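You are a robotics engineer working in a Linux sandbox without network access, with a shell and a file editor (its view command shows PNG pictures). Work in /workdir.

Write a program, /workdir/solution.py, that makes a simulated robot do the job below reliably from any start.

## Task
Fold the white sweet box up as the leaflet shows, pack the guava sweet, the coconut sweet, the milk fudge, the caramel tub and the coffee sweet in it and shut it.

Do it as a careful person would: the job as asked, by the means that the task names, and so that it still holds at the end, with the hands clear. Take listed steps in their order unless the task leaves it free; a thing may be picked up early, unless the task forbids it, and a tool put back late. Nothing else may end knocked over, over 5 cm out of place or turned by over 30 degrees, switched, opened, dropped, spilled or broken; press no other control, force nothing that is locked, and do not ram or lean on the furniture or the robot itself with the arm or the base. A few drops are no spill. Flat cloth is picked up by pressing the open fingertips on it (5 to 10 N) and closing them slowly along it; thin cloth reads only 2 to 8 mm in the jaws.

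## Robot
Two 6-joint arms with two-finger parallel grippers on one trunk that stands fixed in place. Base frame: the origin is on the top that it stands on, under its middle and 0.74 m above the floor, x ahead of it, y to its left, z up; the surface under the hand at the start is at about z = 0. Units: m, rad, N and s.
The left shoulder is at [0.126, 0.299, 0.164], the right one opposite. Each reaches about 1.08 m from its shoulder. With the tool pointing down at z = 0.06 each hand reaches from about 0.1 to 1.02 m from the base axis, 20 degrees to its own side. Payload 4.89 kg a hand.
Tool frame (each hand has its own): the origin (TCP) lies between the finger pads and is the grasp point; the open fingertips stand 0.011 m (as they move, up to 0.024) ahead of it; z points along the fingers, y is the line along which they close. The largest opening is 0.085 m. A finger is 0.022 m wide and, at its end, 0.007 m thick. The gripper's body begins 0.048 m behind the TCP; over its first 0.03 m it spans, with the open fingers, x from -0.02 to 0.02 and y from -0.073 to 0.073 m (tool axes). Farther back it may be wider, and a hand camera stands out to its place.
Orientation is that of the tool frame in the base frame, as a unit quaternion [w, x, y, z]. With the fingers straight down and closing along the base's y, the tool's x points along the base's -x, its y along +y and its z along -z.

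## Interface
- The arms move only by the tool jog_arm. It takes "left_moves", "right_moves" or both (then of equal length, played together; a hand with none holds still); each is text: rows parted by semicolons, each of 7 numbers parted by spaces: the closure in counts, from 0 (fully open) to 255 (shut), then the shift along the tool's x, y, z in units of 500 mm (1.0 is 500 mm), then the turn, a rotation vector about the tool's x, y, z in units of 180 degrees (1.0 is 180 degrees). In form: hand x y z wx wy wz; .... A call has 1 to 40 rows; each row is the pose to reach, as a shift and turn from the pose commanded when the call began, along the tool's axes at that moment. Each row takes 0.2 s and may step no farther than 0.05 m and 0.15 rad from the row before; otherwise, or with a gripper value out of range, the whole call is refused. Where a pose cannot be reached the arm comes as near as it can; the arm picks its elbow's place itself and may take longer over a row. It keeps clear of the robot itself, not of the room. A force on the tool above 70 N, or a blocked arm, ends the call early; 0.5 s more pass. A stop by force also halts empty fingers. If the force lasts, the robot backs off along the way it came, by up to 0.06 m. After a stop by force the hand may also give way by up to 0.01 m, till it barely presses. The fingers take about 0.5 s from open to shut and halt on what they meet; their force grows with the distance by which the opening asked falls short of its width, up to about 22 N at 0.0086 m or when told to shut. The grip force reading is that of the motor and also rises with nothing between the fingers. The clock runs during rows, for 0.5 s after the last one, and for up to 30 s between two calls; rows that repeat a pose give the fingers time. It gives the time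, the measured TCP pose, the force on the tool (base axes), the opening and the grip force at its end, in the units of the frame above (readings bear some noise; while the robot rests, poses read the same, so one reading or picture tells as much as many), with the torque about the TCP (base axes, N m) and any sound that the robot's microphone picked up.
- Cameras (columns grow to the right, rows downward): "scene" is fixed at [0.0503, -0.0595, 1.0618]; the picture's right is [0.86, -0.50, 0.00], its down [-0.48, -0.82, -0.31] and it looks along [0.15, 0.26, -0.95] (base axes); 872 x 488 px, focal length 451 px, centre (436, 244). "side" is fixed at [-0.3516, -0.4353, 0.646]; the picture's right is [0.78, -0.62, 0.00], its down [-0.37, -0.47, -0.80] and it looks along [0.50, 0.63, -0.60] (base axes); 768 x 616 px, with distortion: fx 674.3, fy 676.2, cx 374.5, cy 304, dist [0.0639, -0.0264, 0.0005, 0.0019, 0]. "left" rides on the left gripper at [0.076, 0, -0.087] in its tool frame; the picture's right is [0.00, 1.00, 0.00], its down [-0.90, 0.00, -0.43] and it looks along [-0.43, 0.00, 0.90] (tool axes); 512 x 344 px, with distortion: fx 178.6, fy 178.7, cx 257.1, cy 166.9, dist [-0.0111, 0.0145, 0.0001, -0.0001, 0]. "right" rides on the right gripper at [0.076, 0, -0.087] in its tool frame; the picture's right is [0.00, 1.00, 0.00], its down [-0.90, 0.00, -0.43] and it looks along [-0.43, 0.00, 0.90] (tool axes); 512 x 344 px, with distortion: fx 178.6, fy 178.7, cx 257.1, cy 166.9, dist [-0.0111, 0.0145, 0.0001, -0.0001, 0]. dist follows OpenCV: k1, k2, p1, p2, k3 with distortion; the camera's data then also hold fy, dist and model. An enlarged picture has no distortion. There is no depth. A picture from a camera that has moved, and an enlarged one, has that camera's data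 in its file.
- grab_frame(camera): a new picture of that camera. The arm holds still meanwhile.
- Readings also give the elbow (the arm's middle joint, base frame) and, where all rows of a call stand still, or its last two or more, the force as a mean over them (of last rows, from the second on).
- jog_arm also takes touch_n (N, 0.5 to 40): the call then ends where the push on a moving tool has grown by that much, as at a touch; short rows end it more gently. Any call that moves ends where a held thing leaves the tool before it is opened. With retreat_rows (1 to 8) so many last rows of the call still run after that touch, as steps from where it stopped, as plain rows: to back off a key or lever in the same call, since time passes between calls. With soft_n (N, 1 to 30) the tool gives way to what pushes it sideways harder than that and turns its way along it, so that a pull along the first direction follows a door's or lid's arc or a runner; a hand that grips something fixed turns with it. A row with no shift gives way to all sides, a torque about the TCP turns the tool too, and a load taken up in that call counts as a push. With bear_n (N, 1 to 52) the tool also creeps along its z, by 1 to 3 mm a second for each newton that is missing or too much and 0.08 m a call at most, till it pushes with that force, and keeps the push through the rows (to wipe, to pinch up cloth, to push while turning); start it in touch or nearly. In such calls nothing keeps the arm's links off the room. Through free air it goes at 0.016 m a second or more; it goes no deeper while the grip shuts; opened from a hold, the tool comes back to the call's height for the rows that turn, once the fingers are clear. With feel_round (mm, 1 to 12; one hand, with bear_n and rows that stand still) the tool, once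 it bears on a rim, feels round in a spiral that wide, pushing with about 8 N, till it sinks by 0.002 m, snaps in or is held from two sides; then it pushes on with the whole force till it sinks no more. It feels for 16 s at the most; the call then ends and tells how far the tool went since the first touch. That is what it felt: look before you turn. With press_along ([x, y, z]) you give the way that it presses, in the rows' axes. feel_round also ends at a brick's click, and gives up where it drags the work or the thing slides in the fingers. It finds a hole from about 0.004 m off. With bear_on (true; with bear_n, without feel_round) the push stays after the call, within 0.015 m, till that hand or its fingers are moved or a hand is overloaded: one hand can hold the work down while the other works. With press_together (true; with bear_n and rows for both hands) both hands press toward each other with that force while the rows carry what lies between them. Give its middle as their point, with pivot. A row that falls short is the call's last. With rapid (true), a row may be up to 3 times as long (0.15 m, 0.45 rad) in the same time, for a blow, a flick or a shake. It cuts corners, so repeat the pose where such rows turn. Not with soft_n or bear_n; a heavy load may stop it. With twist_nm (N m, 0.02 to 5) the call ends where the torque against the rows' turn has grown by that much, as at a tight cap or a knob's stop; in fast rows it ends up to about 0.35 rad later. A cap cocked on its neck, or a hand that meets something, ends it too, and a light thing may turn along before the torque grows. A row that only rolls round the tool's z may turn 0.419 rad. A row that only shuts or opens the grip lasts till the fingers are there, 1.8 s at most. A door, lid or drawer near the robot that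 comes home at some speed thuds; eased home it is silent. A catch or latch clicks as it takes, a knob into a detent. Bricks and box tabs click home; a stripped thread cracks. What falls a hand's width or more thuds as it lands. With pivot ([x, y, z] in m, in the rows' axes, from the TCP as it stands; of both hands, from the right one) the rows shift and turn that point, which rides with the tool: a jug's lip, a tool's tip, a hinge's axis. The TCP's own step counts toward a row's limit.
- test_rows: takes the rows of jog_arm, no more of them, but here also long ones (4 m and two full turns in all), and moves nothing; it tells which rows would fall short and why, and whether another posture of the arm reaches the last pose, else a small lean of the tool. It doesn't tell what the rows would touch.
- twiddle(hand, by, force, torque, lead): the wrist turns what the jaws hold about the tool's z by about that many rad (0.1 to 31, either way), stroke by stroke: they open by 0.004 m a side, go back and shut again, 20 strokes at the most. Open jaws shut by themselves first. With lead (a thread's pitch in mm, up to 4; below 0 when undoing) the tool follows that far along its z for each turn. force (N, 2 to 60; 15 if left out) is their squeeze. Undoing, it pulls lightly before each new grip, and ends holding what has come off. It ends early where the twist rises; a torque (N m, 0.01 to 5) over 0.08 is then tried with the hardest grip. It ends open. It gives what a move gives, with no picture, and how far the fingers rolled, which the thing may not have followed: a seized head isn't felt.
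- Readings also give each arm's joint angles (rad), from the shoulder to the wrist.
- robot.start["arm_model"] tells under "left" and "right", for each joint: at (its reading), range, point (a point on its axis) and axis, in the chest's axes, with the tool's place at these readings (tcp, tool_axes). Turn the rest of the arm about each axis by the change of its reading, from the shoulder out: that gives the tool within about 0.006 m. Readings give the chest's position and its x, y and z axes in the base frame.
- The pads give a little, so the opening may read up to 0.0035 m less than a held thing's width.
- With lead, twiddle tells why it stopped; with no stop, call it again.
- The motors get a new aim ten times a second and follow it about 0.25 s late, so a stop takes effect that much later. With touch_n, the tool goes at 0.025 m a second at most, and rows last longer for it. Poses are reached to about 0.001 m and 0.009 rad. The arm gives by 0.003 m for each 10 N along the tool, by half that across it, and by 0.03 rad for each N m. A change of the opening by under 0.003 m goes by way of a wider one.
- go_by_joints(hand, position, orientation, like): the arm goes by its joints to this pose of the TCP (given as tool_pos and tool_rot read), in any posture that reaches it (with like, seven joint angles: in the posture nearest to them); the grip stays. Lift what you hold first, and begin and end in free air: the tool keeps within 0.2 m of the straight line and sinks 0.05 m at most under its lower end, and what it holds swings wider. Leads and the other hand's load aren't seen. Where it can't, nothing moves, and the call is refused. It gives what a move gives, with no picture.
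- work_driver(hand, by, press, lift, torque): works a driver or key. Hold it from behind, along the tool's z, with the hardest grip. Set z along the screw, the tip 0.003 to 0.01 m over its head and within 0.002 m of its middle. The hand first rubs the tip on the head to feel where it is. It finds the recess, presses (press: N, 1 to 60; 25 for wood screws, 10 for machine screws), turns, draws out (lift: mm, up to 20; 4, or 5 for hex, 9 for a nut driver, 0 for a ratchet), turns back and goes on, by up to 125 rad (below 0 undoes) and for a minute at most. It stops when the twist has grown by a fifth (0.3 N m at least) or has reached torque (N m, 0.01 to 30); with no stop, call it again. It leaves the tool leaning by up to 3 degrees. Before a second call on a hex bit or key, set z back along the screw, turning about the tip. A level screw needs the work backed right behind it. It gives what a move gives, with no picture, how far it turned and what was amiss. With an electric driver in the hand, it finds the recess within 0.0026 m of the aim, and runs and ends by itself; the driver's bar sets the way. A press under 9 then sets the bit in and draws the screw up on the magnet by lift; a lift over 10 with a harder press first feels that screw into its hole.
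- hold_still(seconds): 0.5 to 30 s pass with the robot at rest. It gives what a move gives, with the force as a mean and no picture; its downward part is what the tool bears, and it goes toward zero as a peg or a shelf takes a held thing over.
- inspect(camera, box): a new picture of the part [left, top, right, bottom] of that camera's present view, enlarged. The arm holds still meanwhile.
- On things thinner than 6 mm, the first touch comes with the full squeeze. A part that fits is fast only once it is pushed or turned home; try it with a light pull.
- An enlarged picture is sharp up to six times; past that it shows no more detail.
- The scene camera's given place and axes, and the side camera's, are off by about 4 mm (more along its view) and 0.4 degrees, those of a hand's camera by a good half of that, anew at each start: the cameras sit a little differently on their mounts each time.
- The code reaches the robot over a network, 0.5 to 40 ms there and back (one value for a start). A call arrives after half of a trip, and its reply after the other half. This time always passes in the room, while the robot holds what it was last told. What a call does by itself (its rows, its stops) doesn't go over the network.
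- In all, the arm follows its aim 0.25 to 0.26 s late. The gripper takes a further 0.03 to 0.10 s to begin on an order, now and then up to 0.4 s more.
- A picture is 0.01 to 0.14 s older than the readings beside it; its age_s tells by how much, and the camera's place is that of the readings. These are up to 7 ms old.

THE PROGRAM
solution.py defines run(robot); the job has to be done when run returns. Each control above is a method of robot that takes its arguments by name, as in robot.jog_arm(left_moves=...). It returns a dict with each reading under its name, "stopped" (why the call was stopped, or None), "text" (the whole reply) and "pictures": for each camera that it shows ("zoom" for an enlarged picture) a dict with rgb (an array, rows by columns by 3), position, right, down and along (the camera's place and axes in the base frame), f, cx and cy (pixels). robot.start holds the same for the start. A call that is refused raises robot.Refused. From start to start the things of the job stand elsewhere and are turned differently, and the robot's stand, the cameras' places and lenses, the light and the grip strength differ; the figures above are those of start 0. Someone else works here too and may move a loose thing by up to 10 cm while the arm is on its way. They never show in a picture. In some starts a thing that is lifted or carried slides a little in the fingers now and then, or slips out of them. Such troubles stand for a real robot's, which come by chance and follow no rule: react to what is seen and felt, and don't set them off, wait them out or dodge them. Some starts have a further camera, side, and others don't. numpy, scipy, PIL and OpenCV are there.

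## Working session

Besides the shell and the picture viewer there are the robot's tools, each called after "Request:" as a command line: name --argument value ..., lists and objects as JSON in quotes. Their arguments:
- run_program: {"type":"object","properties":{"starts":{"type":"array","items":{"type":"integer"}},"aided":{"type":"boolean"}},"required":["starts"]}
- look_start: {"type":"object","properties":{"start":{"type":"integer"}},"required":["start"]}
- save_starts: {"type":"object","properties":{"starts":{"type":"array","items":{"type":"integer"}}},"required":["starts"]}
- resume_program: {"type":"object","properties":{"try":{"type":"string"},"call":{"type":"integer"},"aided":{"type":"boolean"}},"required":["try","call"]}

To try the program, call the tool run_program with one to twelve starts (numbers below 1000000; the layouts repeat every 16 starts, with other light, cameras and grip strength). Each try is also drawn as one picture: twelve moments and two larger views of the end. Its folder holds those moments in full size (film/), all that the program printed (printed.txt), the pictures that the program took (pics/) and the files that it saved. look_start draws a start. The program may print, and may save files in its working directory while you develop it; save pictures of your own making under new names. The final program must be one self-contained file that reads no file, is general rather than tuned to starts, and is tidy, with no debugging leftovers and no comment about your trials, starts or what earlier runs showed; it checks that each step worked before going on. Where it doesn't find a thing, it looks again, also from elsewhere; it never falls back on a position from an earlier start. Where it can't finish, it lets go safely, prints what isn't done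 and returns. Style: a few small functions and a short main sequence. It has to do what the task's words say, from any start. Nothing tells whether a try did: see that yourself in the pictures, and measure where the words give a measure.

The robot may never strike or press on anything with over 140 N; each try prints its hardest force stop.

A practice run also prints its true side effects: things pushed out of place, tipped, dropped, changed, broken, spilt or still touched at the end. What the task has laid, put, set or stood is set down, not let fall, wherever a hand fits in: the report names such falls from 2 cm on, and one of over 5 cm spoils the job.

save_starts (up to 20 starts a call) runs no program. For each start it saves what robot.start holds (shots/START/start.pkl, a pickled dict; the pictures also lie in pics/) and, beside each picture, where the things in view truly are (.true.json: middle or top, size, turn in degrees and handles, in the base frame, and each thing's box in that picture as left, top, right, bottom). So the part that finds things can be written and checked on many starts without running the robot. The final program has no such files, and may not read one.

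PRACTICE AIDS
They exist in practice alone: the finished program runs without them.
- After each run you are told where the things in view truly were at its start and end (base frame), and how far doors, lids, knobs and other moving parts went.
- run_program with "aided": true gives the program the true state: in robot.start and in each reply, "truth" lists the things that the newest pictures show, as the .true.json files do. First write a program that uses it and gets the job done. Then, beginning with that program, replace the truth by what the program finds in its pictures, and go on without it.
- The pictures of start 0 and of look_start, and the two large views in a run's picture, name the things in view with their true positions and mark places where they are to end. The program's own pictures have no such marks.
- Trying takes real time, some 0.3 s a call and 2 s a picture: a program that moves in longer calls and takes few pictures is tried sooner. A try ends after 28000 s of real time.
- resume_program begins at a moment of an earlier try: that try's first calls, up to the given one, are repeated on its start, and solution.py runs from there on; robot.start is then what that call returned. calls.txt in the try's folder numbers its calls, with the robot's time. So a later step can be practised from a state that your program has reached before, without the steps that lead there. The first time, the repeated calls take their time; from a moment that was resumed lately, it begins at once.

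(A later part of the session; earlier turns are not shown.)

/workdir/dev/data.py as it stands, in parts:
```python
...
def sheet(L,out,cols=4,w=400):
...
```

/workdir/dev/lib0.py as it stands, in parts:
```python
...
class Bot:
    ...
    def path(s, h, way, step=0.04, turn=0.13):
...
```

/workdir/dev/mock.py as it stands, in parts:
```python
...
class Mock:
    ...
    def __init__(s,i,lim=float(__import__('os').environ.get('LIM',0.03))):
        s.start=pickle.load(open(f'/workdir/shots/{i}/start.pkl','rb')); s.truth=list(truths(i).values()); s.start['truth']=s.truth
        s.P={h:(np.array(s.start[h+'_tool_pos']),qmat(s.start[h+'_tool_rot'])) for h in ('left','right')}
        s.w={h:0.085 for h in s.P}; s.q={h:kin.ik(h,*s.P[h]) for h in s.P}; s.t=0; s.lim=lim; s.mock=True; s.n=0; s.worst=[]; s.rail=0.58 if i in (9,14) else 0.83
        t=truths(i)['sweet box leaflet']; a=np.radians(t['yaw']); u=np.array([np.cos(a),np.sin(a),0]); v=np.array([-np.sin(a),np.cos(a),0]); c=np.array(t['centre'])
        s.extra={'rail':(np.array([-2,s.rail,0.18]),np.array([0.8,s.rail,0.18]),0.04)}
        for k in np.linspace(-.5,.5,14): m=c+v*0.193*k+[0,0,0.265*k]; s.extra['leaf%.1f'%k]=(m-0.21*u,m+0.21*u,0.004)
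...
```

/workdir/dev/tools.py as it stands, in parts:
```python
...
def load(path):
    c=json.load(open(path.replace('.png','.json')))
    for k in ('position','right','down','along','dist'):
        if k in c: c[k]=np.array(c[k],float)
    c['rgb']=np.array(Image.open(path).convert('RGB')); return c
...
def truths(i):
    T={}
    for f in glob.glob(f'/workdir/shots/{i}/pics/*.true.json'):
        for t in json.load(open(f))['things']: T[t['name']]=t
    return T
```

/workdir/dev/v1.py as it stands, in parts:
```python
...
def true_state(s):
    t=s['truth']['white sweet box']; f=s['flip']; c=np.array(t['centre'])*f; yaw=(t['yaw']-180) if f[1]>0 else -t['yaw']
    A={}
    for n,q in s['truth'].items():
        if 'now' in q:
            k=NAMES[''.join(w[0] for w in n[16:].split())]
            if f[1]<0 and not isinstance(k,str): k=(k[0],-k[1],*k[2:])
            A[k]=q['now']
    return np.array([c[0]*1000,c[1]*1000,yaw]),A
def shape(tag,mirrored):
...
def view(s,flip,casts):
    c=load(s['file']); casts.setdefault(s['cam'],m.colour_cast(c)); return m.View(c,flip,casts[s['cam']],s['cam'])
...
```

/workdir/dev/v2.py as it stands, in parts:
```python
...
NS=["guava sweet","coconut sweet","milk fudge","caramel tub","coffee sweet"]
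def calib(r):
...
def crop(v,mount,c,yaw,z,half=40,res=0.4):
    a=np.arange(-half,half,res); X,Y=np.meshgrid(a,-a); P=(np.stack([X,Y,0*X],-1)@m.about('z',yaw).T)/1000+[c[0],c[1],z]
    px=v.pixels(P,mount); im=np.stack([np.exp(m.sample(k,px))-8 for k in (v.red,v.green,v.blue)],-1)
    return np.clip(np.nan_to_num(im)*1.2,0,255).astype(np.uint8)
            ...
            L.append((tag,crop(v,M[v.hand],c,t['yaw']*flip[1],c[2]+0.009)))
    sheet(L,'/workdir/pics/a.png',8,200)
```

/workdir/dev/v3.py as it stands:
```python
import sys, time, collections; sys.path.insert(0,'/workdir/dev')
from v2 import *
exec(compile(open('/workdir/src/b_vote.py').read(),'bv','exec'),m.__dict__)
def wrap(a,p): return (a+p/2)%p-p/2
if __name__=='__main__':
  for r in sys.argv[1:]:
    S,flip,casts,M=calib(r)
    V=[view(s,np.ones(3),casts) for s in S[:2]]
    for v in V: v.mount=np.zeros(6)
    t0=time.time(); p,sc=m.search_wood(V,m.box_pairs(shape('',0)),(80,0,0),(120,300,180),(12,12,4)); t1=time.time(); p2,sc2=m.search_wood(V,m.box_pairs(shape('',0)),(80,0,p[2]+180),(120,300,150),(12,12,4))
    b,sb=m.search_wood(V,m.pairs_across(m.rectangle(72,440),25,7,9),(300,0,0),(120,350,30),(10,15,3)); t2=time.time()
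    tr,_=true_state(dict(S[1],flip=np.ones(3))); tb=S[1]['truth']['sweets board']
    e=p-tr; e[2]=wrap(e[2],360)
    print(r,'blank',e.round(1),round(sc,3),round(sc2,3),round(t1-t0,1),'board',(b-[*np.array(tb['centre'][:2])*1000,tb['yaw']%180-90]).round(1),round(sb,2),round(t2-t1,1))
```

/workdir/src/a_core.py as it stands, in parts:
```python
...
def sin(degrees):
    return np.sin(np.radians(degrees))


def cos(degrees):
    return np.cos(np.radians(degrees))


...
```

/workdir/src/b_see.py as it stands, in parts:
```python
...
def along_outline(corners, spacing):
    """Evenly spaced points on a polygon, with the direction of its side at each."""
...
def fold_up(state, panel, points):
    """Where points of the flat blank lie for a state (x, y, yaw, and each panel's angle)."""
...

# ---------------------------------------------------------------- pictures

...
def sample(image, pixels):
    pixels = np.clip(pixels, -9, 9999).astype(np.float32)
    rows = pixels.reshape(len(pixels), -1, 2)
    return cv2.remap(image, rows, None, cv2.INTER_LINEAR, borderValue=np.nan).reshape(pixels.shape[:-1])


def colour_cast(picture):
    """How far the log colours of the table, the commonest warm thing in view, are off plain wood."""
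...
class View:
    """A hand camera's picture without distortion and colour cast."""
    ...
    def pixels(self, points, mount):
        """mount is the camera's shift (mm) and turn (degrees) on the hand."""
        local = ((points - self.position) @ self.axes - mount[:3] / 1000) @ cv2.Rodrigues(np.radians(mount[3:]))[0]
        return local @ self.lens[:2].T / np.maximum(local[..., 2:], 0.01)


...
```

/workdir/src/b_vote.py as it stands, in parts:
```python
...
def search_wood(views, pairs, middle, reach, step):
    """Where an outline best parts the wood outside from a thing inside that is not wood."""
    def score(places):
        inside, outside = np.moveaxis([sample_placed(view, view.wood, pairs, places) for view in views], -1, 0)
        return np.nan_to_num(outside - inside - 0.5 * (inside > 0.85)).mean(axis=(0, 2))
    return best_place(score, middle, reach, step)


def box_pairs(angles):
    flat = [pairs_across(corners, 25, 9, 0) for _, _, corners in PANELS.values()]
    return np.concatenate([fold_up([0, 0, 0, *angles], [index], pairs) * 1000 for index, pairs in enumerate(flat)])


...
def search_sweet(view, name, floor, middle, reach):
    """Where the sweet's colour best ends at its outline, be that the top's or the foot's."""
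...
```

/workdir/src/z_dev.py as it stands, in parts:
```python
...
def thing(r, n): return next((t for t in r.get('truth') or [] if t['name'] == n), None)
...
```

```bash
cd /workdir && cat > /tmp/s3.py <<'E'
import sys; sys.path.insert(0,'/workdir/dev')
from v3 import *
L=[]
for i in range(16):
    st=pickle.load(open(f'/workdir/shots/{i}/start.pkl','rb')); T=truths(i); c=st['pictures']['scene']
    v=m.View(c,np.ones(3),m.colour_cast(c),'scene'); v.mount=np.zeros(6); V=[v]
    p,sc=m.search_wood(V,m.box_pairs(shape('',0)),(80,0,0),(120,300,180),(12,12,4)); p2,sc2=m.search_wood(V,m.box_pairs(shape('',0)),(80,0,p[2]+180),(120,300,150),(12,12,4))
    t=T['white sweet box']; e=p-[t['centre'][0]*1000,t['centre'][1]*1000,t['yaw']-180]; e[2]=wrap(e[2],360)
    print(i,list(st['pictures']),e.round(1),round(sc,3),round(sc2,3))
    if i in (0,7,9): L+=[('',c['rgb']),('',np.uint8(v.wood*255)[...,None].repeat(3,2))]
sheet(L,'/workdir/pics/a.png',2,700)
E
python3 /tmp/s3.py
```

```text
0 ['scene', 'right', 'left', 'side'] [ -0.7 -15.    0.7] 0.204 0.13
1 ['scene', 'right', 'left', 'side'] [-1.  -1.  -0.6] 0.2 0.117
2 ['scene', 'right', 'left', 'side'] [-0.3 -6.7  0.7] 0.149 0.109
3 ['scene', 'right', 'left', 'side'] [ 1.  -8.   0.9] 0.196 0.14
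4 ['scene', 'right', 'left', 'side'] [12.   3.   0.3] 0.184 0.112
5 ['scene', 'right', 'left', 'side'] [ 5.7 13.   0.7] 0.181 0.105
6 ['scene', 'right', 'left', 'side'] [ -4.3 -14.3   0.7] 0.12 0.093
7 ['scene', 'right', 'left', 'side'] [3.3 3.7 0.2] 0.178 0.136
8 ['scene', 'right', 'left', 'side'] [7.7 3.  0. ] 0.234 0.143
9 ['scene', 'right', 'left', 'side'] [-4.3  7.7 -1.3] 0.198 0.12
10 ['scene', 'right', 'left', 'side'] [ 7.3  1.  -1.2] 0.166 0.103
11 ['scene', 'right', 'left', 'side'] [-0.7 -5.7 -0.3] 0.173 0.104
12 ['scene', 'right', 'left', 'side'] [4.3 2.7 0.3] 0.208 0.13
13 ['scene', 'right', 'left', 'side'] [ 5.3 -7.7  1.3] 0.189 0.126
14 ['scene', 'right', 'left', 'side'] [-3.3  1.3 -0.6] 0.182 0.117
15 ['scene', 'right', 'left', 'side'] [ 2.   2.3 -0.9] 0.154 0.105
```

View /workdir/pics/a.png

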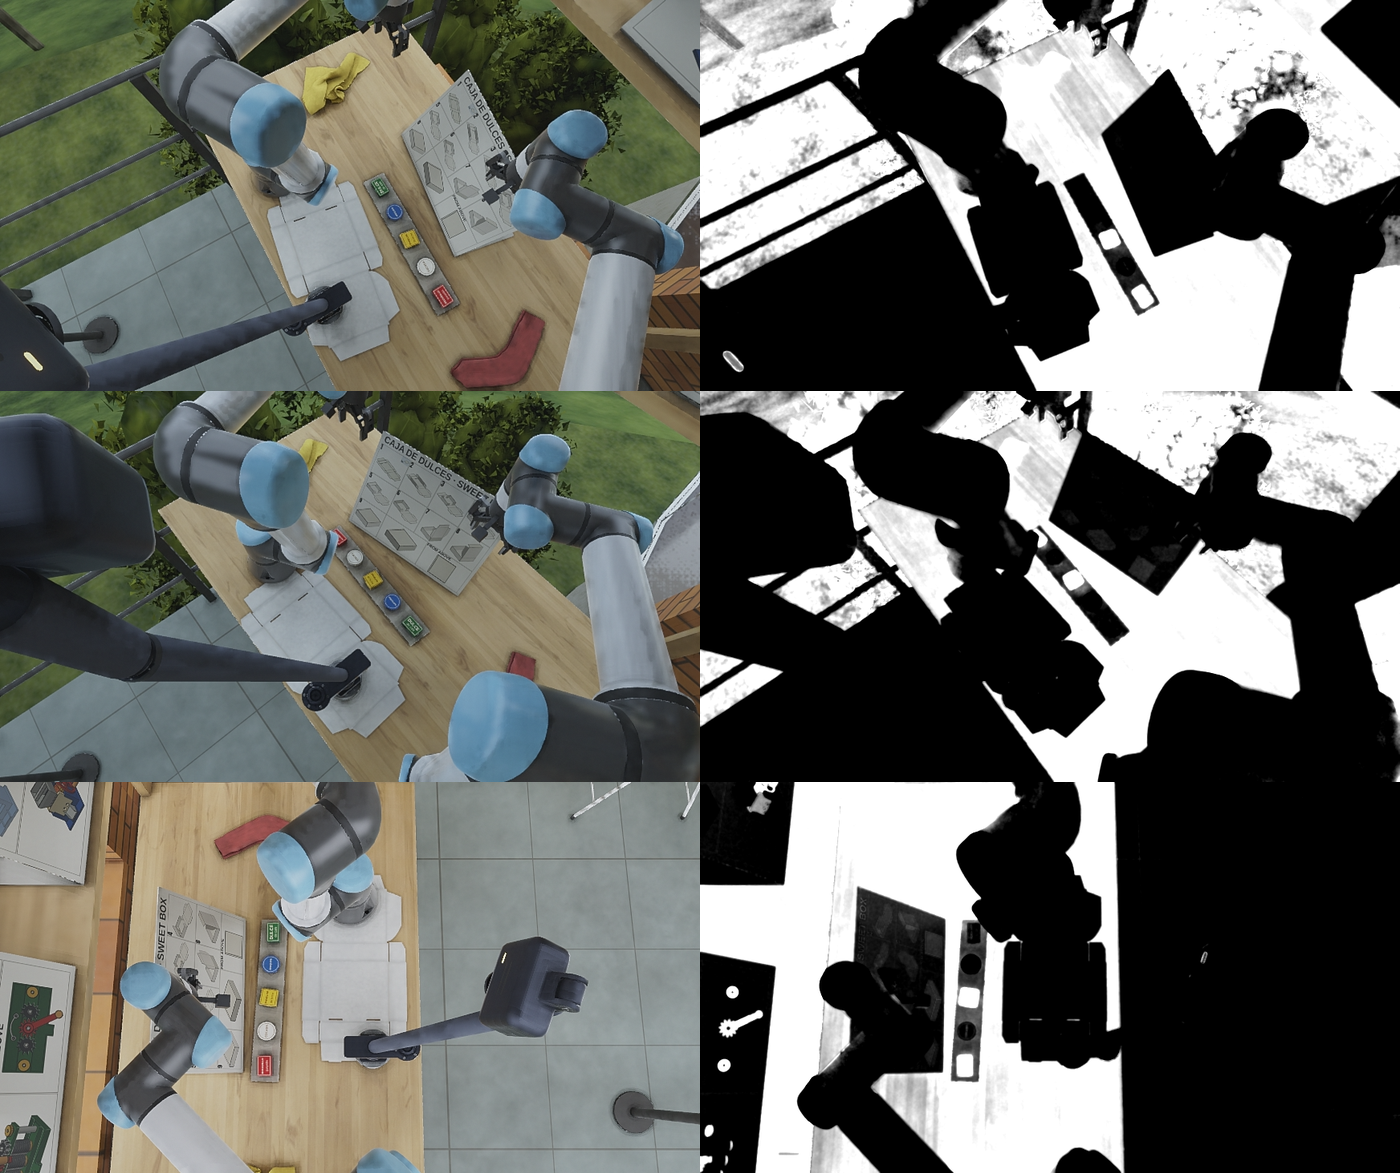

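```bash
cd /workdir && cat > dev/v4.py <<'E'
import sys; sys.path.insert(0,'/workdir/dev')
from v3 import *
R=collections.defaultdict(list)
for r in sys.argv[1:]:
    S,flip,casts,M=calib(r)
    for s in S:
        tag=s['tag']; kind='survey' if tag=='survey' and (s['cam']=='left')==(flip[1]>0) else 'ABOVE' if tag in('open','packed coffee sweet','packed coconut sweet','shut') else tag.split()[-1] if tag.split()[-1].isdigit() else 'held' if tag.startswith('above') else None
        if not kind: continue
        v=view(s,flip,casts); v.mount=M[v.hand]
        for n in NS:
            if kind not in ('survey','ABOVE') and n not in tag: continue
            t=s['truth'][n]; c=np.array(t['centre'])*flip*1000; floor=c[2]-8.7; t0=time.time()
            if kind in('survey','ABOVE'): p,sc=m.search_sweet(v,n,floor,(200,200,0),(210,330))
            elif kind=='held':
                if floor<30: continue
                p,sc=m.search_sweet(v,n,floor,(c[0]+4,c[1]-3,0),(20,20))
            else: p,sc=m.search_sweet(v,n,floor,(c[0]+4,c[1]-3,0),(110,110))
            e=p-[c[0],c[1],t['yaw']*flip[1]]; e[2]=0 if n[:3] in('coc','car') else wrap(e[2],90 if n[0]=='m' else 180)
            ok=np.hypot(*e[:2])<10
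            k=kind if kind!='ABOVE' else tag[:13]
            R[k,n].append((ok,sc,*e,time.time()-t0))
for (k,n),a in sorted(R.items()):
    a=np.array(a); g=a[a[:,0]>0]; b=a[a[:,0]==0]
    print(f'{k:14s}{n:14s} ok {len(g)}', *((f'min {g[:,1].min():.2f} med {np.median(g[:,1]):.2f} mean',g[:,2:5].mean(0).round(1),'max',np.abs(g[:,2:5]).max(0).round(1)) if len(g) else ()), f'| false {len(b)}', np.sort(b[:,1]).round(2)[-3:], f't {a[:,5].mean():.1f}')
E
time python3 dev/v4.py $(cd runs; ls -d 054_*)
```

```text
100           caramel tub    ok 9 min 0.98 med 0.99 mean [-0.5  0.1  0. ] max [2.  2.8 0. ] | false 0 [] t 0.0
100           coconut sweet  ok 9 min 1.00 med 1.00 mean [-0.8  0.3  0. ] max [2.  1.4 0. ] | false 0 [] t 0.0
100           coffee sweet   ok 8 min 0.87 med 0.89 mean [-0.9  0.6  0.1] max [4.  2.6 1.3] | false 0 [] t 0.1
100           guava sweet    ok 9 min 0.93 med 0.94 mean [-1.1 -0.2  0.6] max [3.8 3.4 2.6] | false 0 [] t 0.1
100           milk fudge     ok 9 min 0.97 med 0.98 mean [-0.7 -2.8  0. ] max [2.7 5.7 0.9] | false 0 [] t 0.1
38            caramel tub    ok 9 min 0.95 med 0.98 mean [-0.5 -0.4  0. ] max [2.  2.3 0. ] | false 0 [] t 0.0
38            coconut sweet  ok 9 min 1.00 med 1.00 mean [-0.8  0.3  0. ] max [2.2 1.7 0. ] | false 0 [] t 0.0
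38            coffee sweet   ok 8 min 0.93 med 0.94 mean [-1.4 -2.4 -0. ] max [4.2 3.7 0.7] | false 0 [] t 0.1
38            guava sweet    ok 9 min 0.95 med 0.98 mean [-0.3 -0.2 -0.4] max [2.  4.6 4.1] | false 0 [] t 0.1
38            milk fudge     ok 10 min 0.92 med 0.97 mean [-0.1  2.5 -0.7] max [1.6 4.8 1.8] | false 0 [] t 0.1
held          caramel tub    ok 8 min 0.90 med 0.97 mean [-0.6  0.9  0. ] max [1.6 3.  0. ] | false 0 [] t 0.0
held          coconut sweet  ok 2 min 0.84 med 0.86 mean [-0.3  4.1  0. ] max [0.7 5.4 0. ] | false 6 [0.83 0.83 0.84] t 0.0
held          coffee sweet   ok 8 min 0.84 med 0.90 mean [ 0.6 -2.8  0.7] max [2.4 5.  4. ] | false 0 [] t 0.0
held          guava sweet    ok 9 min 0.91 med 0.95 mean [-0.6 -2.1  0.4] max [4.4 5.4 1.3] | false 0 [] t 0.0
held          milk fudge     ok 9 min 0.88 med 0.95 mean [ 0.1  0.1 -0.1] max [2.4 8.3 2.2] | false 0 [] t 0.0
open          caramel tub    ok 8 min 0.85 med 0.91 mean [-1.1  1.2  0. ] max [2.2 7.2 0. ] | false 1 [0.45] t 0.0
open          coconut sweet  ok 7 min 1.00 med 1.00 mean [-0.9 -0.2  0. ] max [2.2 1.3 0. ] | false 2 [0.77 0.87] t 0.0
open          coffee sweet   ok 1 min 0.92 med 0.92 mean [ 0.6 -1.2 -0.4] max [0.6 1.2 0.4] | false 8 [0.76 0.76 0.76] t 0.2
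open          guava sweet    ok 7 min 0.39 med 0.47 mean [-0.7 -1.9  1.6] max [3.3 3.6 7.3] | false 2 [0.05 0.2 ] t 0.2
open          milk fudge     ok 8 min 0.69 med 0.95 mean [-1.8  1.6 -0.3] max [4.1 6.2 1.6] | false 1 [0.55] t 0.2
packed coconu caramel tub    ok 8 min 0.88 med 0.91 mean [-1.6 -0.8  0. ] max [4.1 3.  0. ] | false 1 [0.41] t 0.0
packed coconu coconut sweet  ok 8 min 0.89 med 0.96 mean [-0.5  1.1  0. ] max [2.4 2.8 0. ] | false 1 [0.82] t 0.0
packed coconu coffee sweet   ok 1 min 0.92 med 0.92 mean [ 0.8 -0.8 -0.4] max [0.8 0.8 0.4] | false 8 [0.75 0.77 0.78] t 0.2
packed coconu guava sweet    ok 9 min 0.64 med 0.92 mean [ 2.3  1.6 -1.2] max [4.4 2.7 2.2] | false 0 [] t 0.2
packed coconu milk fudge     ok 8 min 0.74 med 0.95 mean [-1.5  1.5 -0.4] max [3.1 8.4 2.3] | false 1 [0.57] t 0.2
packed coffee caramel tub    ok 8 min 0.55 med 0.90 mean [-2.3 -0.9  0. ] max [4.1 3.1 0. ] | false 0 [] t 0.0
packed coffee coconut sweet  ok 8 min 0.87 med 0.99 mean [-3.4  0.3  0. ] max [8.8 2.2 0. ] | false 0 [] t 0.0
packed coffee coffee sweet   ok 7 min 0.60 med 0.80 mean [-3.6 -1.3 -1.5] max [6.7 4.9 4. ] | false 1 [0.72] t 0.2
packed coffee guava sweet    ok 8 min 0.68 med 0.93 mean [ 2.   1.  -0.8] max [3.7 3.3 1.8] | false 0 [] t 0.2
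packed coffee milk fudge     ok 8 min 0.41 med 0.91 mean [4.1 2.4 0.5] max [8.9 4.  0.9] | false 0 [] t 0.2
shut          caramel tub    ok 0 | false 8 [0.2  0.21 0.21] t 0.0
shut          coconut sweet  ok 1 min 1.00 med 1.00 mean [-1.3  0.   0. ] max [1.3 0.  0. ] | false 7 [0.85 0.85 0.86] t 0.0
shut          coffee sweet   ok 0 | false 8 [0.1  0.11 0.12] t 0.2
shut          guava sweet    ok 0 | false 8 [0.01 0.05 0.08] t 0.2
shut          milk fudge     ok 0 | false 8 [0.12 0.13 0.13] t 0.2
survey        caramel tub    ok 9 min 0.92 med 0.95 mean [-1.  -1.2  0. ] max [2.1 2.9 0. ] | false 0 [] t 0.0
survey        coconut sweet  ok 9 min 0.99 med 1.00 mean [-1.  -0.2  0. ] max [2.8 2.3 0. ] | false 0 [] t 0.0
survey        coffee sweet   ok 7 min 0.74 med 0.79 mean [-1.6  2.1 -1. ] max [3.4 5.8 4.6] | false 2 [0.7  0.75] t 0.2
survey        guava sweet    ok 8 min 0.56 med 0.65 mean [-0.6 -3.   0.9] max [1.3 9.1 3.6] | false 1 [0.77] t 0.2
survey        milk fudge     ok 9 min 0.92 med 0.94 mean [-0.5 -1.1  0.2] max [2.3 2.7 5.1] | false 0 [] t 0.2
real	0m39.447s
user	0m37.651s
sys	0m2.179s
```

```bash
cd /workdir && cat >> dev/v4.py <<'E'
E
python3 - <<'E'
s=open('/workdir/dev/v4.py').read()
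s=s.replace("R=collections.defaultdict(list)","R=collections.defaultdict(list); BAD=[]")
s=s.replace("            k=kind if","            if (not ok and sc>0.6) or (ok and sc<0.6): BAD.append((f'{r[9:]} {tag[:9]} {n[:4]} {sc:.2f} {ok} {p[:2].round()}',crop(v,v.mount,p/1000,0,(floor+17)/1000,60,0.6)))\n            k=kind if")
s+="sheet(BAD[::max(1,len(BAD)//40)][:48],'/workdir/pics/a.png',8,200)\n"
open('/workdir/dev/v4.py','w').write(s)
E
python3 dev/v4.py $(cd runs; ls -d 054_*) >/dev/null
```

```text
(no output)
```

View /workdir/pics/a.png

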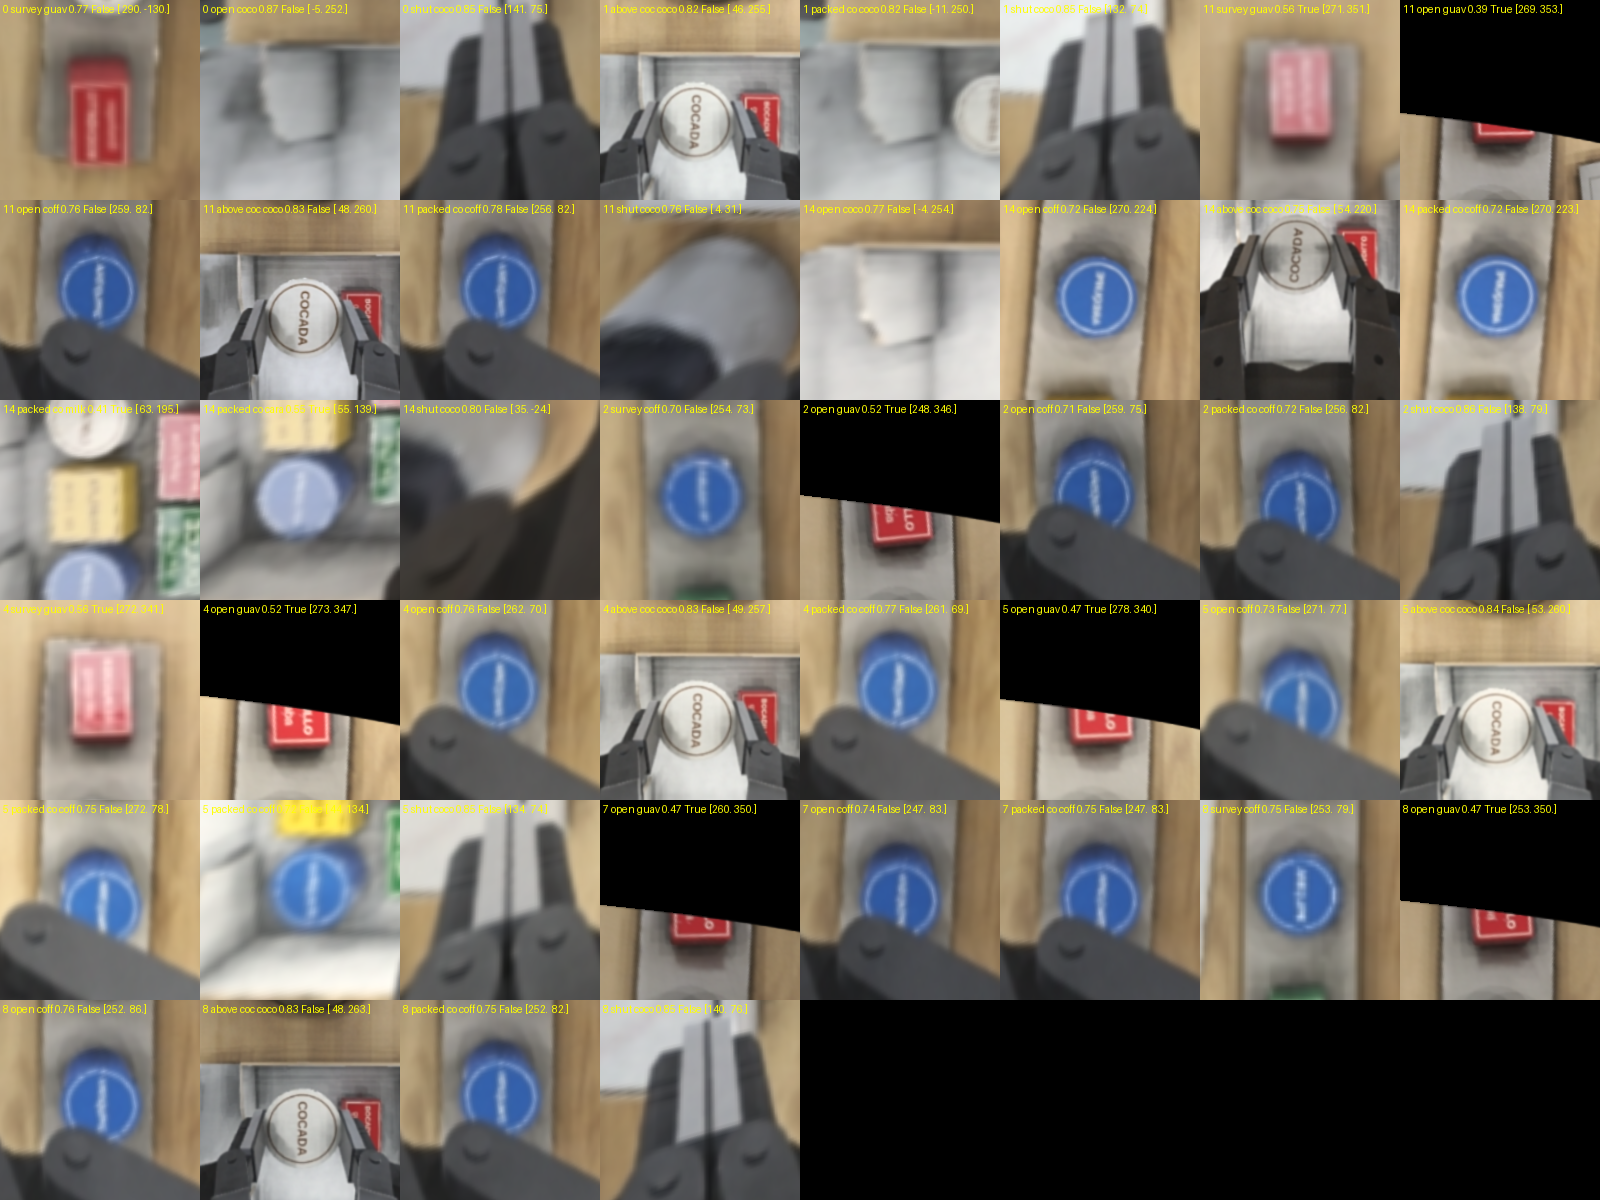

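```bash
cd /workdir && cat > src/b_vote.py <<'E'


# ---------------------------------------------------------------- searching

def rectangle(length, width):
    return np.multiply([(1, -1), (1, 1), (-1, 1), (-1, -1)], (length / 2, width / 2))


def disc(width):
    return np.array([(cos(a), sin(a)) for a in range(0, 360, 12)]) * width / 2


def across(corners, spacing, offsets, z):
    """Points (mm) all round an outline, at each of the offsets outward from it."""
    points, directions = along_outline(corners, spacing)
    outward = directions @ [[0, -1], [1, 0]] * np.sign(cv2.contourArea(np.float32(corners), True))
    return np.insert([points + offset * outward for offset in offsets], 2, z, axis=2)


def sample_placed(view, image, points, places):
    """An image of the view at a thing's points (mm), for each place (x, y, yaw) of the thing."""
    turned = (points[..., :1] + 1j * points[..., 1:2]) * np.exp(1j * np.radians(places[:, 2]))
    world = np.stack([turned.real + places[:, 0], turned.imag + places[:, 1], 0 * turned.real + points[..., 2:]], axis=-1)
    return sample(image, view.pixels(world / 1000, view.mount))


def best_place(score, middle, reach, step):
    """Search a grid of places round middle, then finer ones round its best. Gives a place and its score."""
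    best, reach, step = np.array([middle], float), np.array(reach, float), np.array(step, float)
    for keep in (30, 4, 1):
        grid = np.meshgrid(*[np.arange(-count, count + 1) * size for count, size in zip(np.round(reach / step), step)])
        places = np.unique((best[:, None] + np.stack(grid, axis=-1).reshape(-1, 3)).reshape(-1, 3).round(3), axis=0)
        scores = np.concatenate([score(part) for part in np.array_split(places, 1 + len(places) // 250)])
        best, reach, step = places[np.argsort(-scores)[:keep]], np.minimum(reach, step * 2 / 3), step / 3
    return best[0], scores.max()


def search_wood(views, outline, *region):
    """Where an outline best parts the wood outside it from a thing that is not wood."""
    def score(places):
        inside, outside = np.concatenate([sample_placed(view, view.wood, outline, places) for view in views], axis=1)
        return np.nan_to_num(outside - inside - 0.5 * (inside > 0.85)).mean(axis=0)
    return best_place(score, *region)


def box_outline(angles):
    flat = [across(corners, 25, (-9, 9), 0) for _, _, corners in PANELS.values()]
    return np.concatenate([fold_up([0, 0, 0, *angles], [index], points) * 1000 for index, points in enumerate(flat)], axis=1)


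# name: (outline, inset of its printed line, whether that is dark, strength of its colour)
LABELS = {"guava sweet": (rectangle(52, 36), 1.8, False, lambda r, g, b: (r - 1.5 * g + 0.5 * b).clip(0.08)),
          "coconut sweet": (disc(48), 3.7, True, lambda r, g, b: np.minimum(r, b)),
          "milk fudge": (rectangle(44, 44), 1.7, True, lambda r, g, b: (np.minimum(r, g) - b).clip(0.15)),
          "caramel tub": (disc(48), 3.7, False, lambda r, g, b: (b - np.maximum(r, g)).clip(0.05)),
          "coffee sweet": (rectangle(54, 34), 2.3, False, lambda r, g, b: (g - np.maximum(r, b)).clip(0.02))}


def search_sweet(view, name, top, middle, reach):
    """Where a sweet's colour best ends at its outline and its printed line runs inside that."""
    corners, inset, dark, colour = LABELS[name]
    strength, light = colour(view.red, view.green, view.blue), view.green * (1 if dark else -1)
    edge, line = across(corners, 10, (-6, 4), top), across(corners, 5, (-inset - 2.2, -inset, -inset + 1.8), top)

    def score(places):
        inside, outside = sample_placed(view, strength, edge, places)
        before, on, beyond = sample_placed(view, light, line, places)
        contrasts = (inside - outside) / 0.1, (np.minimum(before, beyond) - on).clip(0) / 0.08
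        return sum(np.nan_to_num(np.tanh(contrast)).mean(axis=0) for contrast in contrasts)
    return best_place(score, middle, (*reach, 90 * (len(corners) == 4)), (6, 6, 18))
E
sed -i 's/m.search_sweet(v,n,floor,/m.search_sweet(v,n,floor+17.5,/g; s/sc>0.6) or (ok and sc<0.6)/sc>0.75) or (ok and sc<0.7)/' dev/v4.py
time python3 dev/v4.py $(cd runs; ls -d 054_*)
```

```text
100           caramel tub    ok 9 min 1.94 med 1.99 mean [-0.6  0.2  0. ] max [2.  1.7 0. ] | false 0 [] t 0.0
100           coconut sweet  ok 9 min 1.61 med 1.87 mean [-0.7  0.8  0. ] max [2.  2.3 0. ] | false 0 [] t 0.0
100           coffee sweet   ok 8 min 1.76 med 1.78 mean [-1.2  1.2  0. ] max [2.  3.7 2. ] | false 0 [] t 0.1
100           guava sweet    ok 9 min 1.73 med 1.78 mean [-0.7  1.   0. ] max [2. 3. 1.] | false 0 [] t 0.1
100           milk fudge     ok 9 min 1.37 med 1.40 mean [0.7 2.7 0. ] max [4.7 8.3 1. ] | false 0 [] t 0.1
38            caramel tub    ok 9 min 1.90 med 2.00 mean [-0.7  0.2  0. ] max [2.  2.3 0. ] | false 0 [] t 0.0
38            coconut sweet  ok 9 min 1.96 med 1.99 mean [-0.7  0.7  0. ] max [2.  2.3 0. ] | false 0 [] t 0.0
38            coffee sweet   ok 8 min 1.78 med 1.80 mean [-0.8  1.1  0. ] max [2.7 3.  1. ] | false 0 [] t 0.1
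38            guava sweet    ok 9 min 1.73 med 1.76 mean [-0.4  0.5  0. ] max [1.3 1.7 1. ] | false 0 [] t 0.1
38            milk fudge     ok 10 min 1.41 med 1.45 mean [-0.7  0.1  0.3] max [2.7 3.  1. ] | false 0 [] t 0.1
held          caramel tub    ok 8 min 1.66 med 1.99 mean [-0.5  0.3  0. ] max [1.3 2.3 0. ] | false 0 [] t 0.0
held          coconut sweet  ok 4 min 1.34 med 1.39 mean [-0.2  1.   0. ] max [1.3 2.3 0. ] | false 4 [1.01 1.05 1.08] t 0.0
held          coffee sweet   ok 8 min 1.49 med 1.58 mean [-0.8  1.2  0.2] max [1.3 6.3 2. ] | false 0 [] t 0.0
held          guava sweet    ok 9 min 1.41 med 1.44 mean [-1.2 -0.1 -0.4] max [2.7 2.3 2. ] | false 0 [] t 0.0
held          milk fudge     ok 9 min 1.46 med 1.52 mean [-0.2  0.3  0.1] max [2.7 2.3 2. ] | false 0 [] t 0.0
open          caramel tub    ok 8 min 1.04 med 1.55 mean [-1.5  1.5  0. ] max [2.7 7.3 0. ] | false 1 [0.54] t 0.1
open          coconut sweet  ok 7 min 1.59 med 1.92 mean [-1.  0.  0.] max [2.  1.3 0. ] | false 2 [0.94 0.97] t 0.1
open          coffee sweet   ok 2 min 1.45 med 1.61 mean [-2.  -0.3  0. ] max [3.  0.3 0. ] | false 7 [0.33 0.43 0.47] t 0.5
open          guava sweet    ok 7 min 0.53 med 0.72 mean [ 0.  -0.7 -1.4] max [1.3 7.7 4. ] | false 2 [0.4  0.47] t 0.5
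open          milk fudge     ok 6 min 1.24 med 1.37 mean [-0.4 -1.4  0.8] max [7.7 4.  2. ] | false 3 [0.69 1.19 1.33] t 0.5
packed coconu caramel tub    ok 8 min 1.06 med 1.59 mean [-1.5  1.5  0. ] max [4.  7.3 0. ] | false 1 [0.55] t 0.1
packed coconu coconut sweet  ok 9 min 1.00 med 1.24 mean [-0.1  0.7  0. ] max [2.3 2.3 0. ] | false 0 [] t 0.1
packed coconu coffee sweet   ok 2 min 1.42 med 1.60 mean [-1.7 -0.   0. ] max [2.3 0.3 0. ] | false 7 [0.38 0.4  0.43] t 0.5
packed coconu guava sweet    ok 9 min 1.22 med 1.42 mean [-1.4 -0.  -0.1] max [2.3 1.7 2. ] | false 0 [] t 0.5
packed coconu milk fudge     ok 6 min 1.14 med 1.33 mean [ 0.8 -0.7  0.3] max [5.3 6.  1. ] | false 3 [0.72 1.34 1.39] t 0.5
packed coffee caramel tub    ok 8 min 0.62 med 1.61 mean [-0.5  1.1  0. ] max [6.7 4.  0. ] | false 0 [] t 0.1
packed coffee coconut sweet  ok 8 min 1.08 med 1.34 mean [-0.4  0.6  0. ] max [2.  2.3 0. ] | false 0 [] t 0.1
packed coffee coffee sweet   ok 8 min 0.95 med 1.53 mean [-1.2  0.5  0. ] max [2. 2. 0.] | false 0 [] t 0.5
packed coffee guava sweet    ok 8 min 1.33 med 1.68 mean [-1.4  0.6  0. ] max [2.7 2.  2. ] | false 0 [] t 0.5
packed coffee milk fudge     ok 6 min 1.13 med 1.14 mean [3.7 3.8 8. ] max [ 7.7  7.3 18. ] | false 2 [1.   1.21] t 0.5
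shut          caramel tub    ok 0 | false 8 [0.36 0.41 0.43] t 0.1
shut          coconut sweet  ok 1 min 1.93 med 1.93 mean [-2.  0.  0.] max [2. 0. 0.] | false 7 [0.85 0.86 0.96] t 0.1
shut          coffee sweet   ok 0 | false 8 [0.3  0.31 0.31] t 0.5
shut          guava sweet    ok 0 | false 8 [0.29 0.29 0.31] t 0.5
shut          milk fudge     ok 0 | false 8 [0.82 0.84 0.94] t 0.5
survey        caramel tub    ok 9 min 1.40 med 1.66 mean [-1.4 -0.6  0. ] max [2.3 1.7 0. ] | false 0 [] t 0.1
survey        coconut sweet  ok 9 min 1.00 med 1.06 mean [-1.1 -0.3  0. ] max [8.7 2.  0. ] | false 0 [] t 0.1
survey        coffee sweet   ok 9 min 1.09 med 1.45 mean [-1.7  0.1  0.1] max [2.3 3.3 4. ] | false 0 [] t 0.5
survey        guava sweet    ok 8 min 1.06 med 1.18 mean [ 0.  -1.3  0.1] max [1.7 8.  2. ] | false 1 [1.09] t 0.5
survey        milk fudge     ok 9 min 1.14 med 1.27 mean [-0.7  0.5 -0.7] max [7.  6.7 3. ] | false 0 [] t 0.5
real	1m23.664s
user	1m23.359s
sys	0m0.667s
```

```bash
cd /workdir && cat > /tmp/s4.py <<'E'
import sys; sys.path.insert(0,'/workdir/dev')
from v3 import *
np.set_printoptions(linewidth=200,suppress=True)
for r in ('054_start0','054_start5','054_start11'):
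    S,flip,casts,M=calib(r)
    for tag in ('milk fudge 38','milk fudge 100'):
        s=[s for s in S if s['tag']==tag][-1]; v=view(s,flip,casts); v.mount=M[v.hand]; t=s['truth']['milk fudge']; c=np.array(t['centre'])*flip*1000
        p,sc=m.search_sweet(v,'milk fudge',26,(c[0],c[1],0),(6,6))
        pts=m.across(m.rectangle(44,44),5,np.arange(-6,3.1,0.5),26)
        g=m.sample_placed(v,v.green,pts,p[None])[...,0]
        for k in range(4): print(r,tag,k,((g[:,k*9+2:k*9+7].mean(1)-g[0].mean())*100).round().astype(int))
E
python3 /tmp/s4.py
```

```text
054_start0 milk fudge 38 0 [  2   3   3  -2  -9 -18 -19 -17 -23 -31 -44 -54 -59 -60 -59 -56 -52 -50 -47]
054_start0 milk fudge 38 1 [ -6 -18 -28 -27 -18 -11 -13 -21 -36 -53 -65 -71 -74 -77 -77 -75 -72 -68 -63]
054_start0 milk fudge 38 2 [  6   6   8  11  12  13  10   2 -13 -19 -13   1  10  10   1  -9 -17 -22 -28]
054_start0 milk fudge 38 3 [  9   9   9   9   9   7   2  -7 -20 -24 -17  -7  -4 -10 -23 -38 -51 -58 -61]
054_start0 milk fudge 100 0 [  2   3  -1  -7 -22 -38 -51 -63 -65 -65 -62 -57 -53 -50 -47 -45 -43 -41 -39]
054_start0 milk fudge 100 1 [  2  -4 -12 -22 -34 -45 -54 -62 -61 -60 -55 -50 -46 -42 -39 -37 -36 -35 -34]
054_start0 milk fudge 100 2 [16 16 16 16 16 16 16 16 15 13 10  4 -3 -7 -7 -4  1  2 -1]
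054_start0 milk fudge 100 3 [2 1 1 1 1 2 3 4 4 5 5 6 7 7 8 9 8 4 0]
054_start5 milk fudge 38 0 [-15 -17 -17 -25 -34 -45 -54 -57 -57 -55 -52 -48 -45 -41 -39 -37 -35 -33 -31]
054_start5 milk fudge 38 1 [ 12  12  12  12  11   9   4  -4 -13 -15 -10  -3  -1  -6 -18 -34 -48 -57 -58]
054_start5 milk fudge 38 2 [ 5  7  8  9  9 10  9  9  9 12 13 14 10  4 -4 -4  2 10 14]
054_start5 milk fudge 38 3 [  9   2  -8 -15 -13  -3   4   5  -2 -14 -27 -37 -42 -45 -46 -45 -42 -38 -34]
054_start5 milk fudge 100 0 [ 9  9  9  9  9  9  9  9  8  7  6  2 -2 -6 -9 -8 -5 -3 -3]
054_start5 milk fudge 100 1 [  6   3   0  -7 -13 -22 -32 -38 -42 -43 -40 -36 -32 -28 -25 -23 -22 -21 -21]
054_start5 milk fudge 100 2 [ -2   0  -1  -7 -15 -25 -34 -40 -45 -45 -43 -40 -35 -32 -29 -27 -25 -24 -23]
054_start5 milk fudge 100 3 [ 1  0 -1 -1  0  0  0  0  0  1  2  4  5  6  7  6  3  0 -6]
054_start11 milk fudge 38 0 [  2   0   2   4   8  10   9   3 -18 -37 -13   4  16  13   7  -1  -5  -9 -12]
054_start11 milk fudge 38 1 [ -3 -24 -45 -37 -13   1   0 -11 -31 -47 -55 -57 -58 -59 -59 -56 -51 -47 -44]
054_start11 milk fudge 38 2 [  6   7   5   2 -16 -30 -27 -26 -24 -35 -55 -63 -68 -66 -65 -63 -60 -55 -52]
054_start11 milk fudge 38 3 [  6   6   6   7   6   6   4  -5 -22 -37 -30 -15  -8 -12 -25 -43 -56 -61 -62]
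054_start11 milk fudge 100 0 [ -9   0   0  -7 -22 -37 -49 -55 -57 -54 -51 -47 -43 -40 -38 -35 -34 -33 -32]
054_start11 milk fudge 100 1 [  7   4   2   6  10   9   8  -2 -15 -13  -5   3  11  15  10   5   0  -6 -19]
054_start11 milk fudge 100 2 [ 10  14  14  15  15  15  15  15  15  15  12   6  -2 -16 -25 -13  -1   0  -3]
054_start11 milk fudge 100 3 [ 13  13   7   1  -5 -11 -17 -22 -27 -41 -58 -70 -73 -76 -73 -70 -66 -61 -57]
```

View /workdir/pics/a.png

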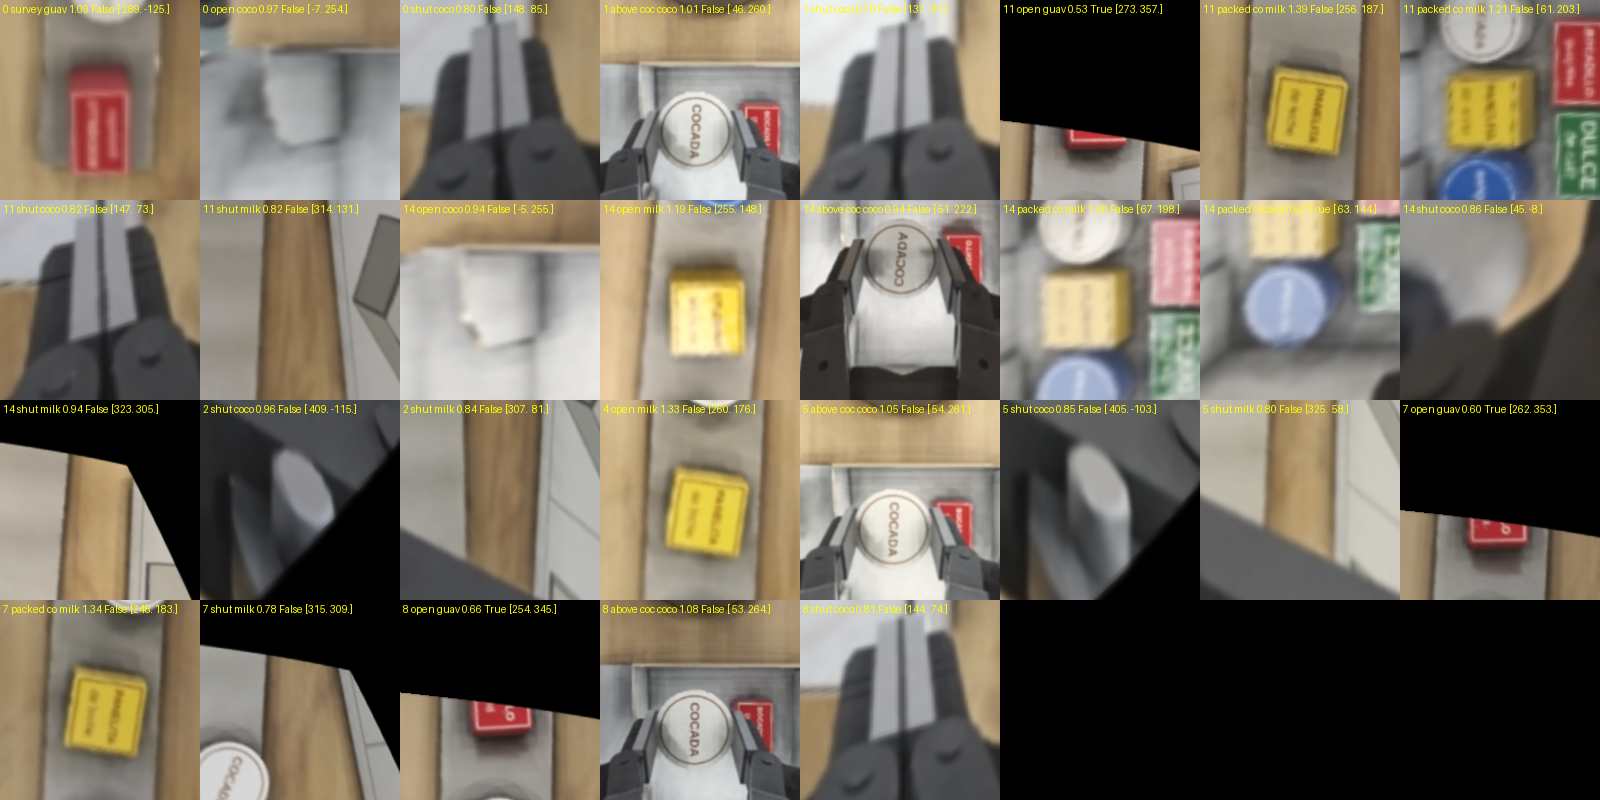

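```bash
cd /workdir && python3 - <<'E'
s=open('src/b_vote.py').read()
s=s.replace('(rectangle(44, 44), 1.7, True, lambda r, g, b: (np.minimum(r, g) - b).clip(0.15))','(rectangle(44, 44), 2.6, True, lambda r, g, b: (np.minimum(r, g) - b).clip(0.27))')
s=s.replace("""    strength, light = colour(view.red, view.green, view.blue), view.green * (1 if dark else -1)
""","""    strength = colour(view.red, view.green, view.blue)
    light = strength / 2 + view.green / 2 if dark else -view.green
""")
s=s.replace("""    return best_place(score, middle, (*reach, 90 * (len(corners) == 4)), (6, 6, 18))""","""    return best_place(score, middle, *(((*reach, 90), (6, 6, 18)) if len(corners) == 4 else ((*reach, 0), (3, 3, 1))))""")
open('src/b_vote.py','w').write(s)
E
time python3 dev/v4.py $(cd runs; ls -d 054_*) | grep -E "milk|coconut sweet"
```

```text
100           coconut sweet  ok 9 min 1.63 med 1.88 mean [-0.8  0.6  0. ] max [2. 2. 0.] | false 0 [] t 0.0
100           milk fudge     ok 9 min 1.15 med 1.20 mean [ 2.  -1.6  0. ] max [6.  8.3 2. ] | false 0 [] t 0.1
38            coconut sweet  ok 9 min 1.97 med 1.99 mean [-0.7  0.7  0. ] max [2.  2.3 0. ] | false 0 [] t 0.0
38            milk fudge     ok 10 min 1.17 med 1.21 mean [-0.7 -2.  -0.5] max [6.7 5.7 2. ] | false 0 [] t 0.1
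held          coconut sweet  ok 7 min 1.37 med 1.40 mean [-0.5  0.6  0. ] max [1.7 2.3 0. ] | false 1 [0.94] t 0.0
held          milk fudge     ok 9 min 1.24 med 1.28 mean [0.7 1.7 0.3] max [4. 7. 2.] | false 0 [] t 0.0
open          coconut sweet  ok 7 min 1.69 med 1.95 mean [-1.1  0.   0. ] max [2.3 1.7 0. ] | false 2 [0.94 0.97] t 0.2
open          milk fudge     ok 7 min 1.05 med 1.14 mean [-0.5  0.7 -5.4] max [ 7.   5.7 43. ] | false 2 [0.63 0.96] t 0.5
packed coconu coconut sweet  ok 9 min 1.03 med 1.28 mean [-0.1  0.6  0. ] max [2.3 2.3 0. ] | false 0 [] t 0.2
packed coconu milk fudge     ok 5 min 1.06 med 1.14 mean [ 1.2 -3.3  0.2] max [6. 6. 1.] | false 4 [0.96 1.15 1.16] t 0.5
packed coffee coconut sweet  ok 8 min 1.09 med 1.37 mean [-0.4  0.5  0. ] max [2. 2. 0.] | false 0 [] t 0.2
packed coffee milk fudge     ok 3 min 1.08 med 1.09 mean [4.1 4.7 8.7] max [ 5.7  6.  14. ] | false 5 [1.06 1.1  1.1 ] t 0.5
shut          coconut sweet  ok 1 min 1.95 med 1.95 mean [-2.   0.3  0. ] max [2.  0.3 0. ] | false 7 [0.86 0.86 0.97] t 0.2
shut          milk fudge     ok 0 | false 8 [0.47 0.55 0.63] t 0.5
survey        coconut sweet  ok 9 min 1.00 med 1.06 mean [-0.9 -0.4  0. ] max [9.  1.7 0. ] | false 0 [] t 0.2
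survey        milk fudge     ok 9 min 1.05 med 1.08 mean [-1.1 -1.7 -0.2] max [7.7 8.  3. ] | false 0 [] t 0.5
real	1m36.514s
user	1m36.146s
sys	0m0.487s
```

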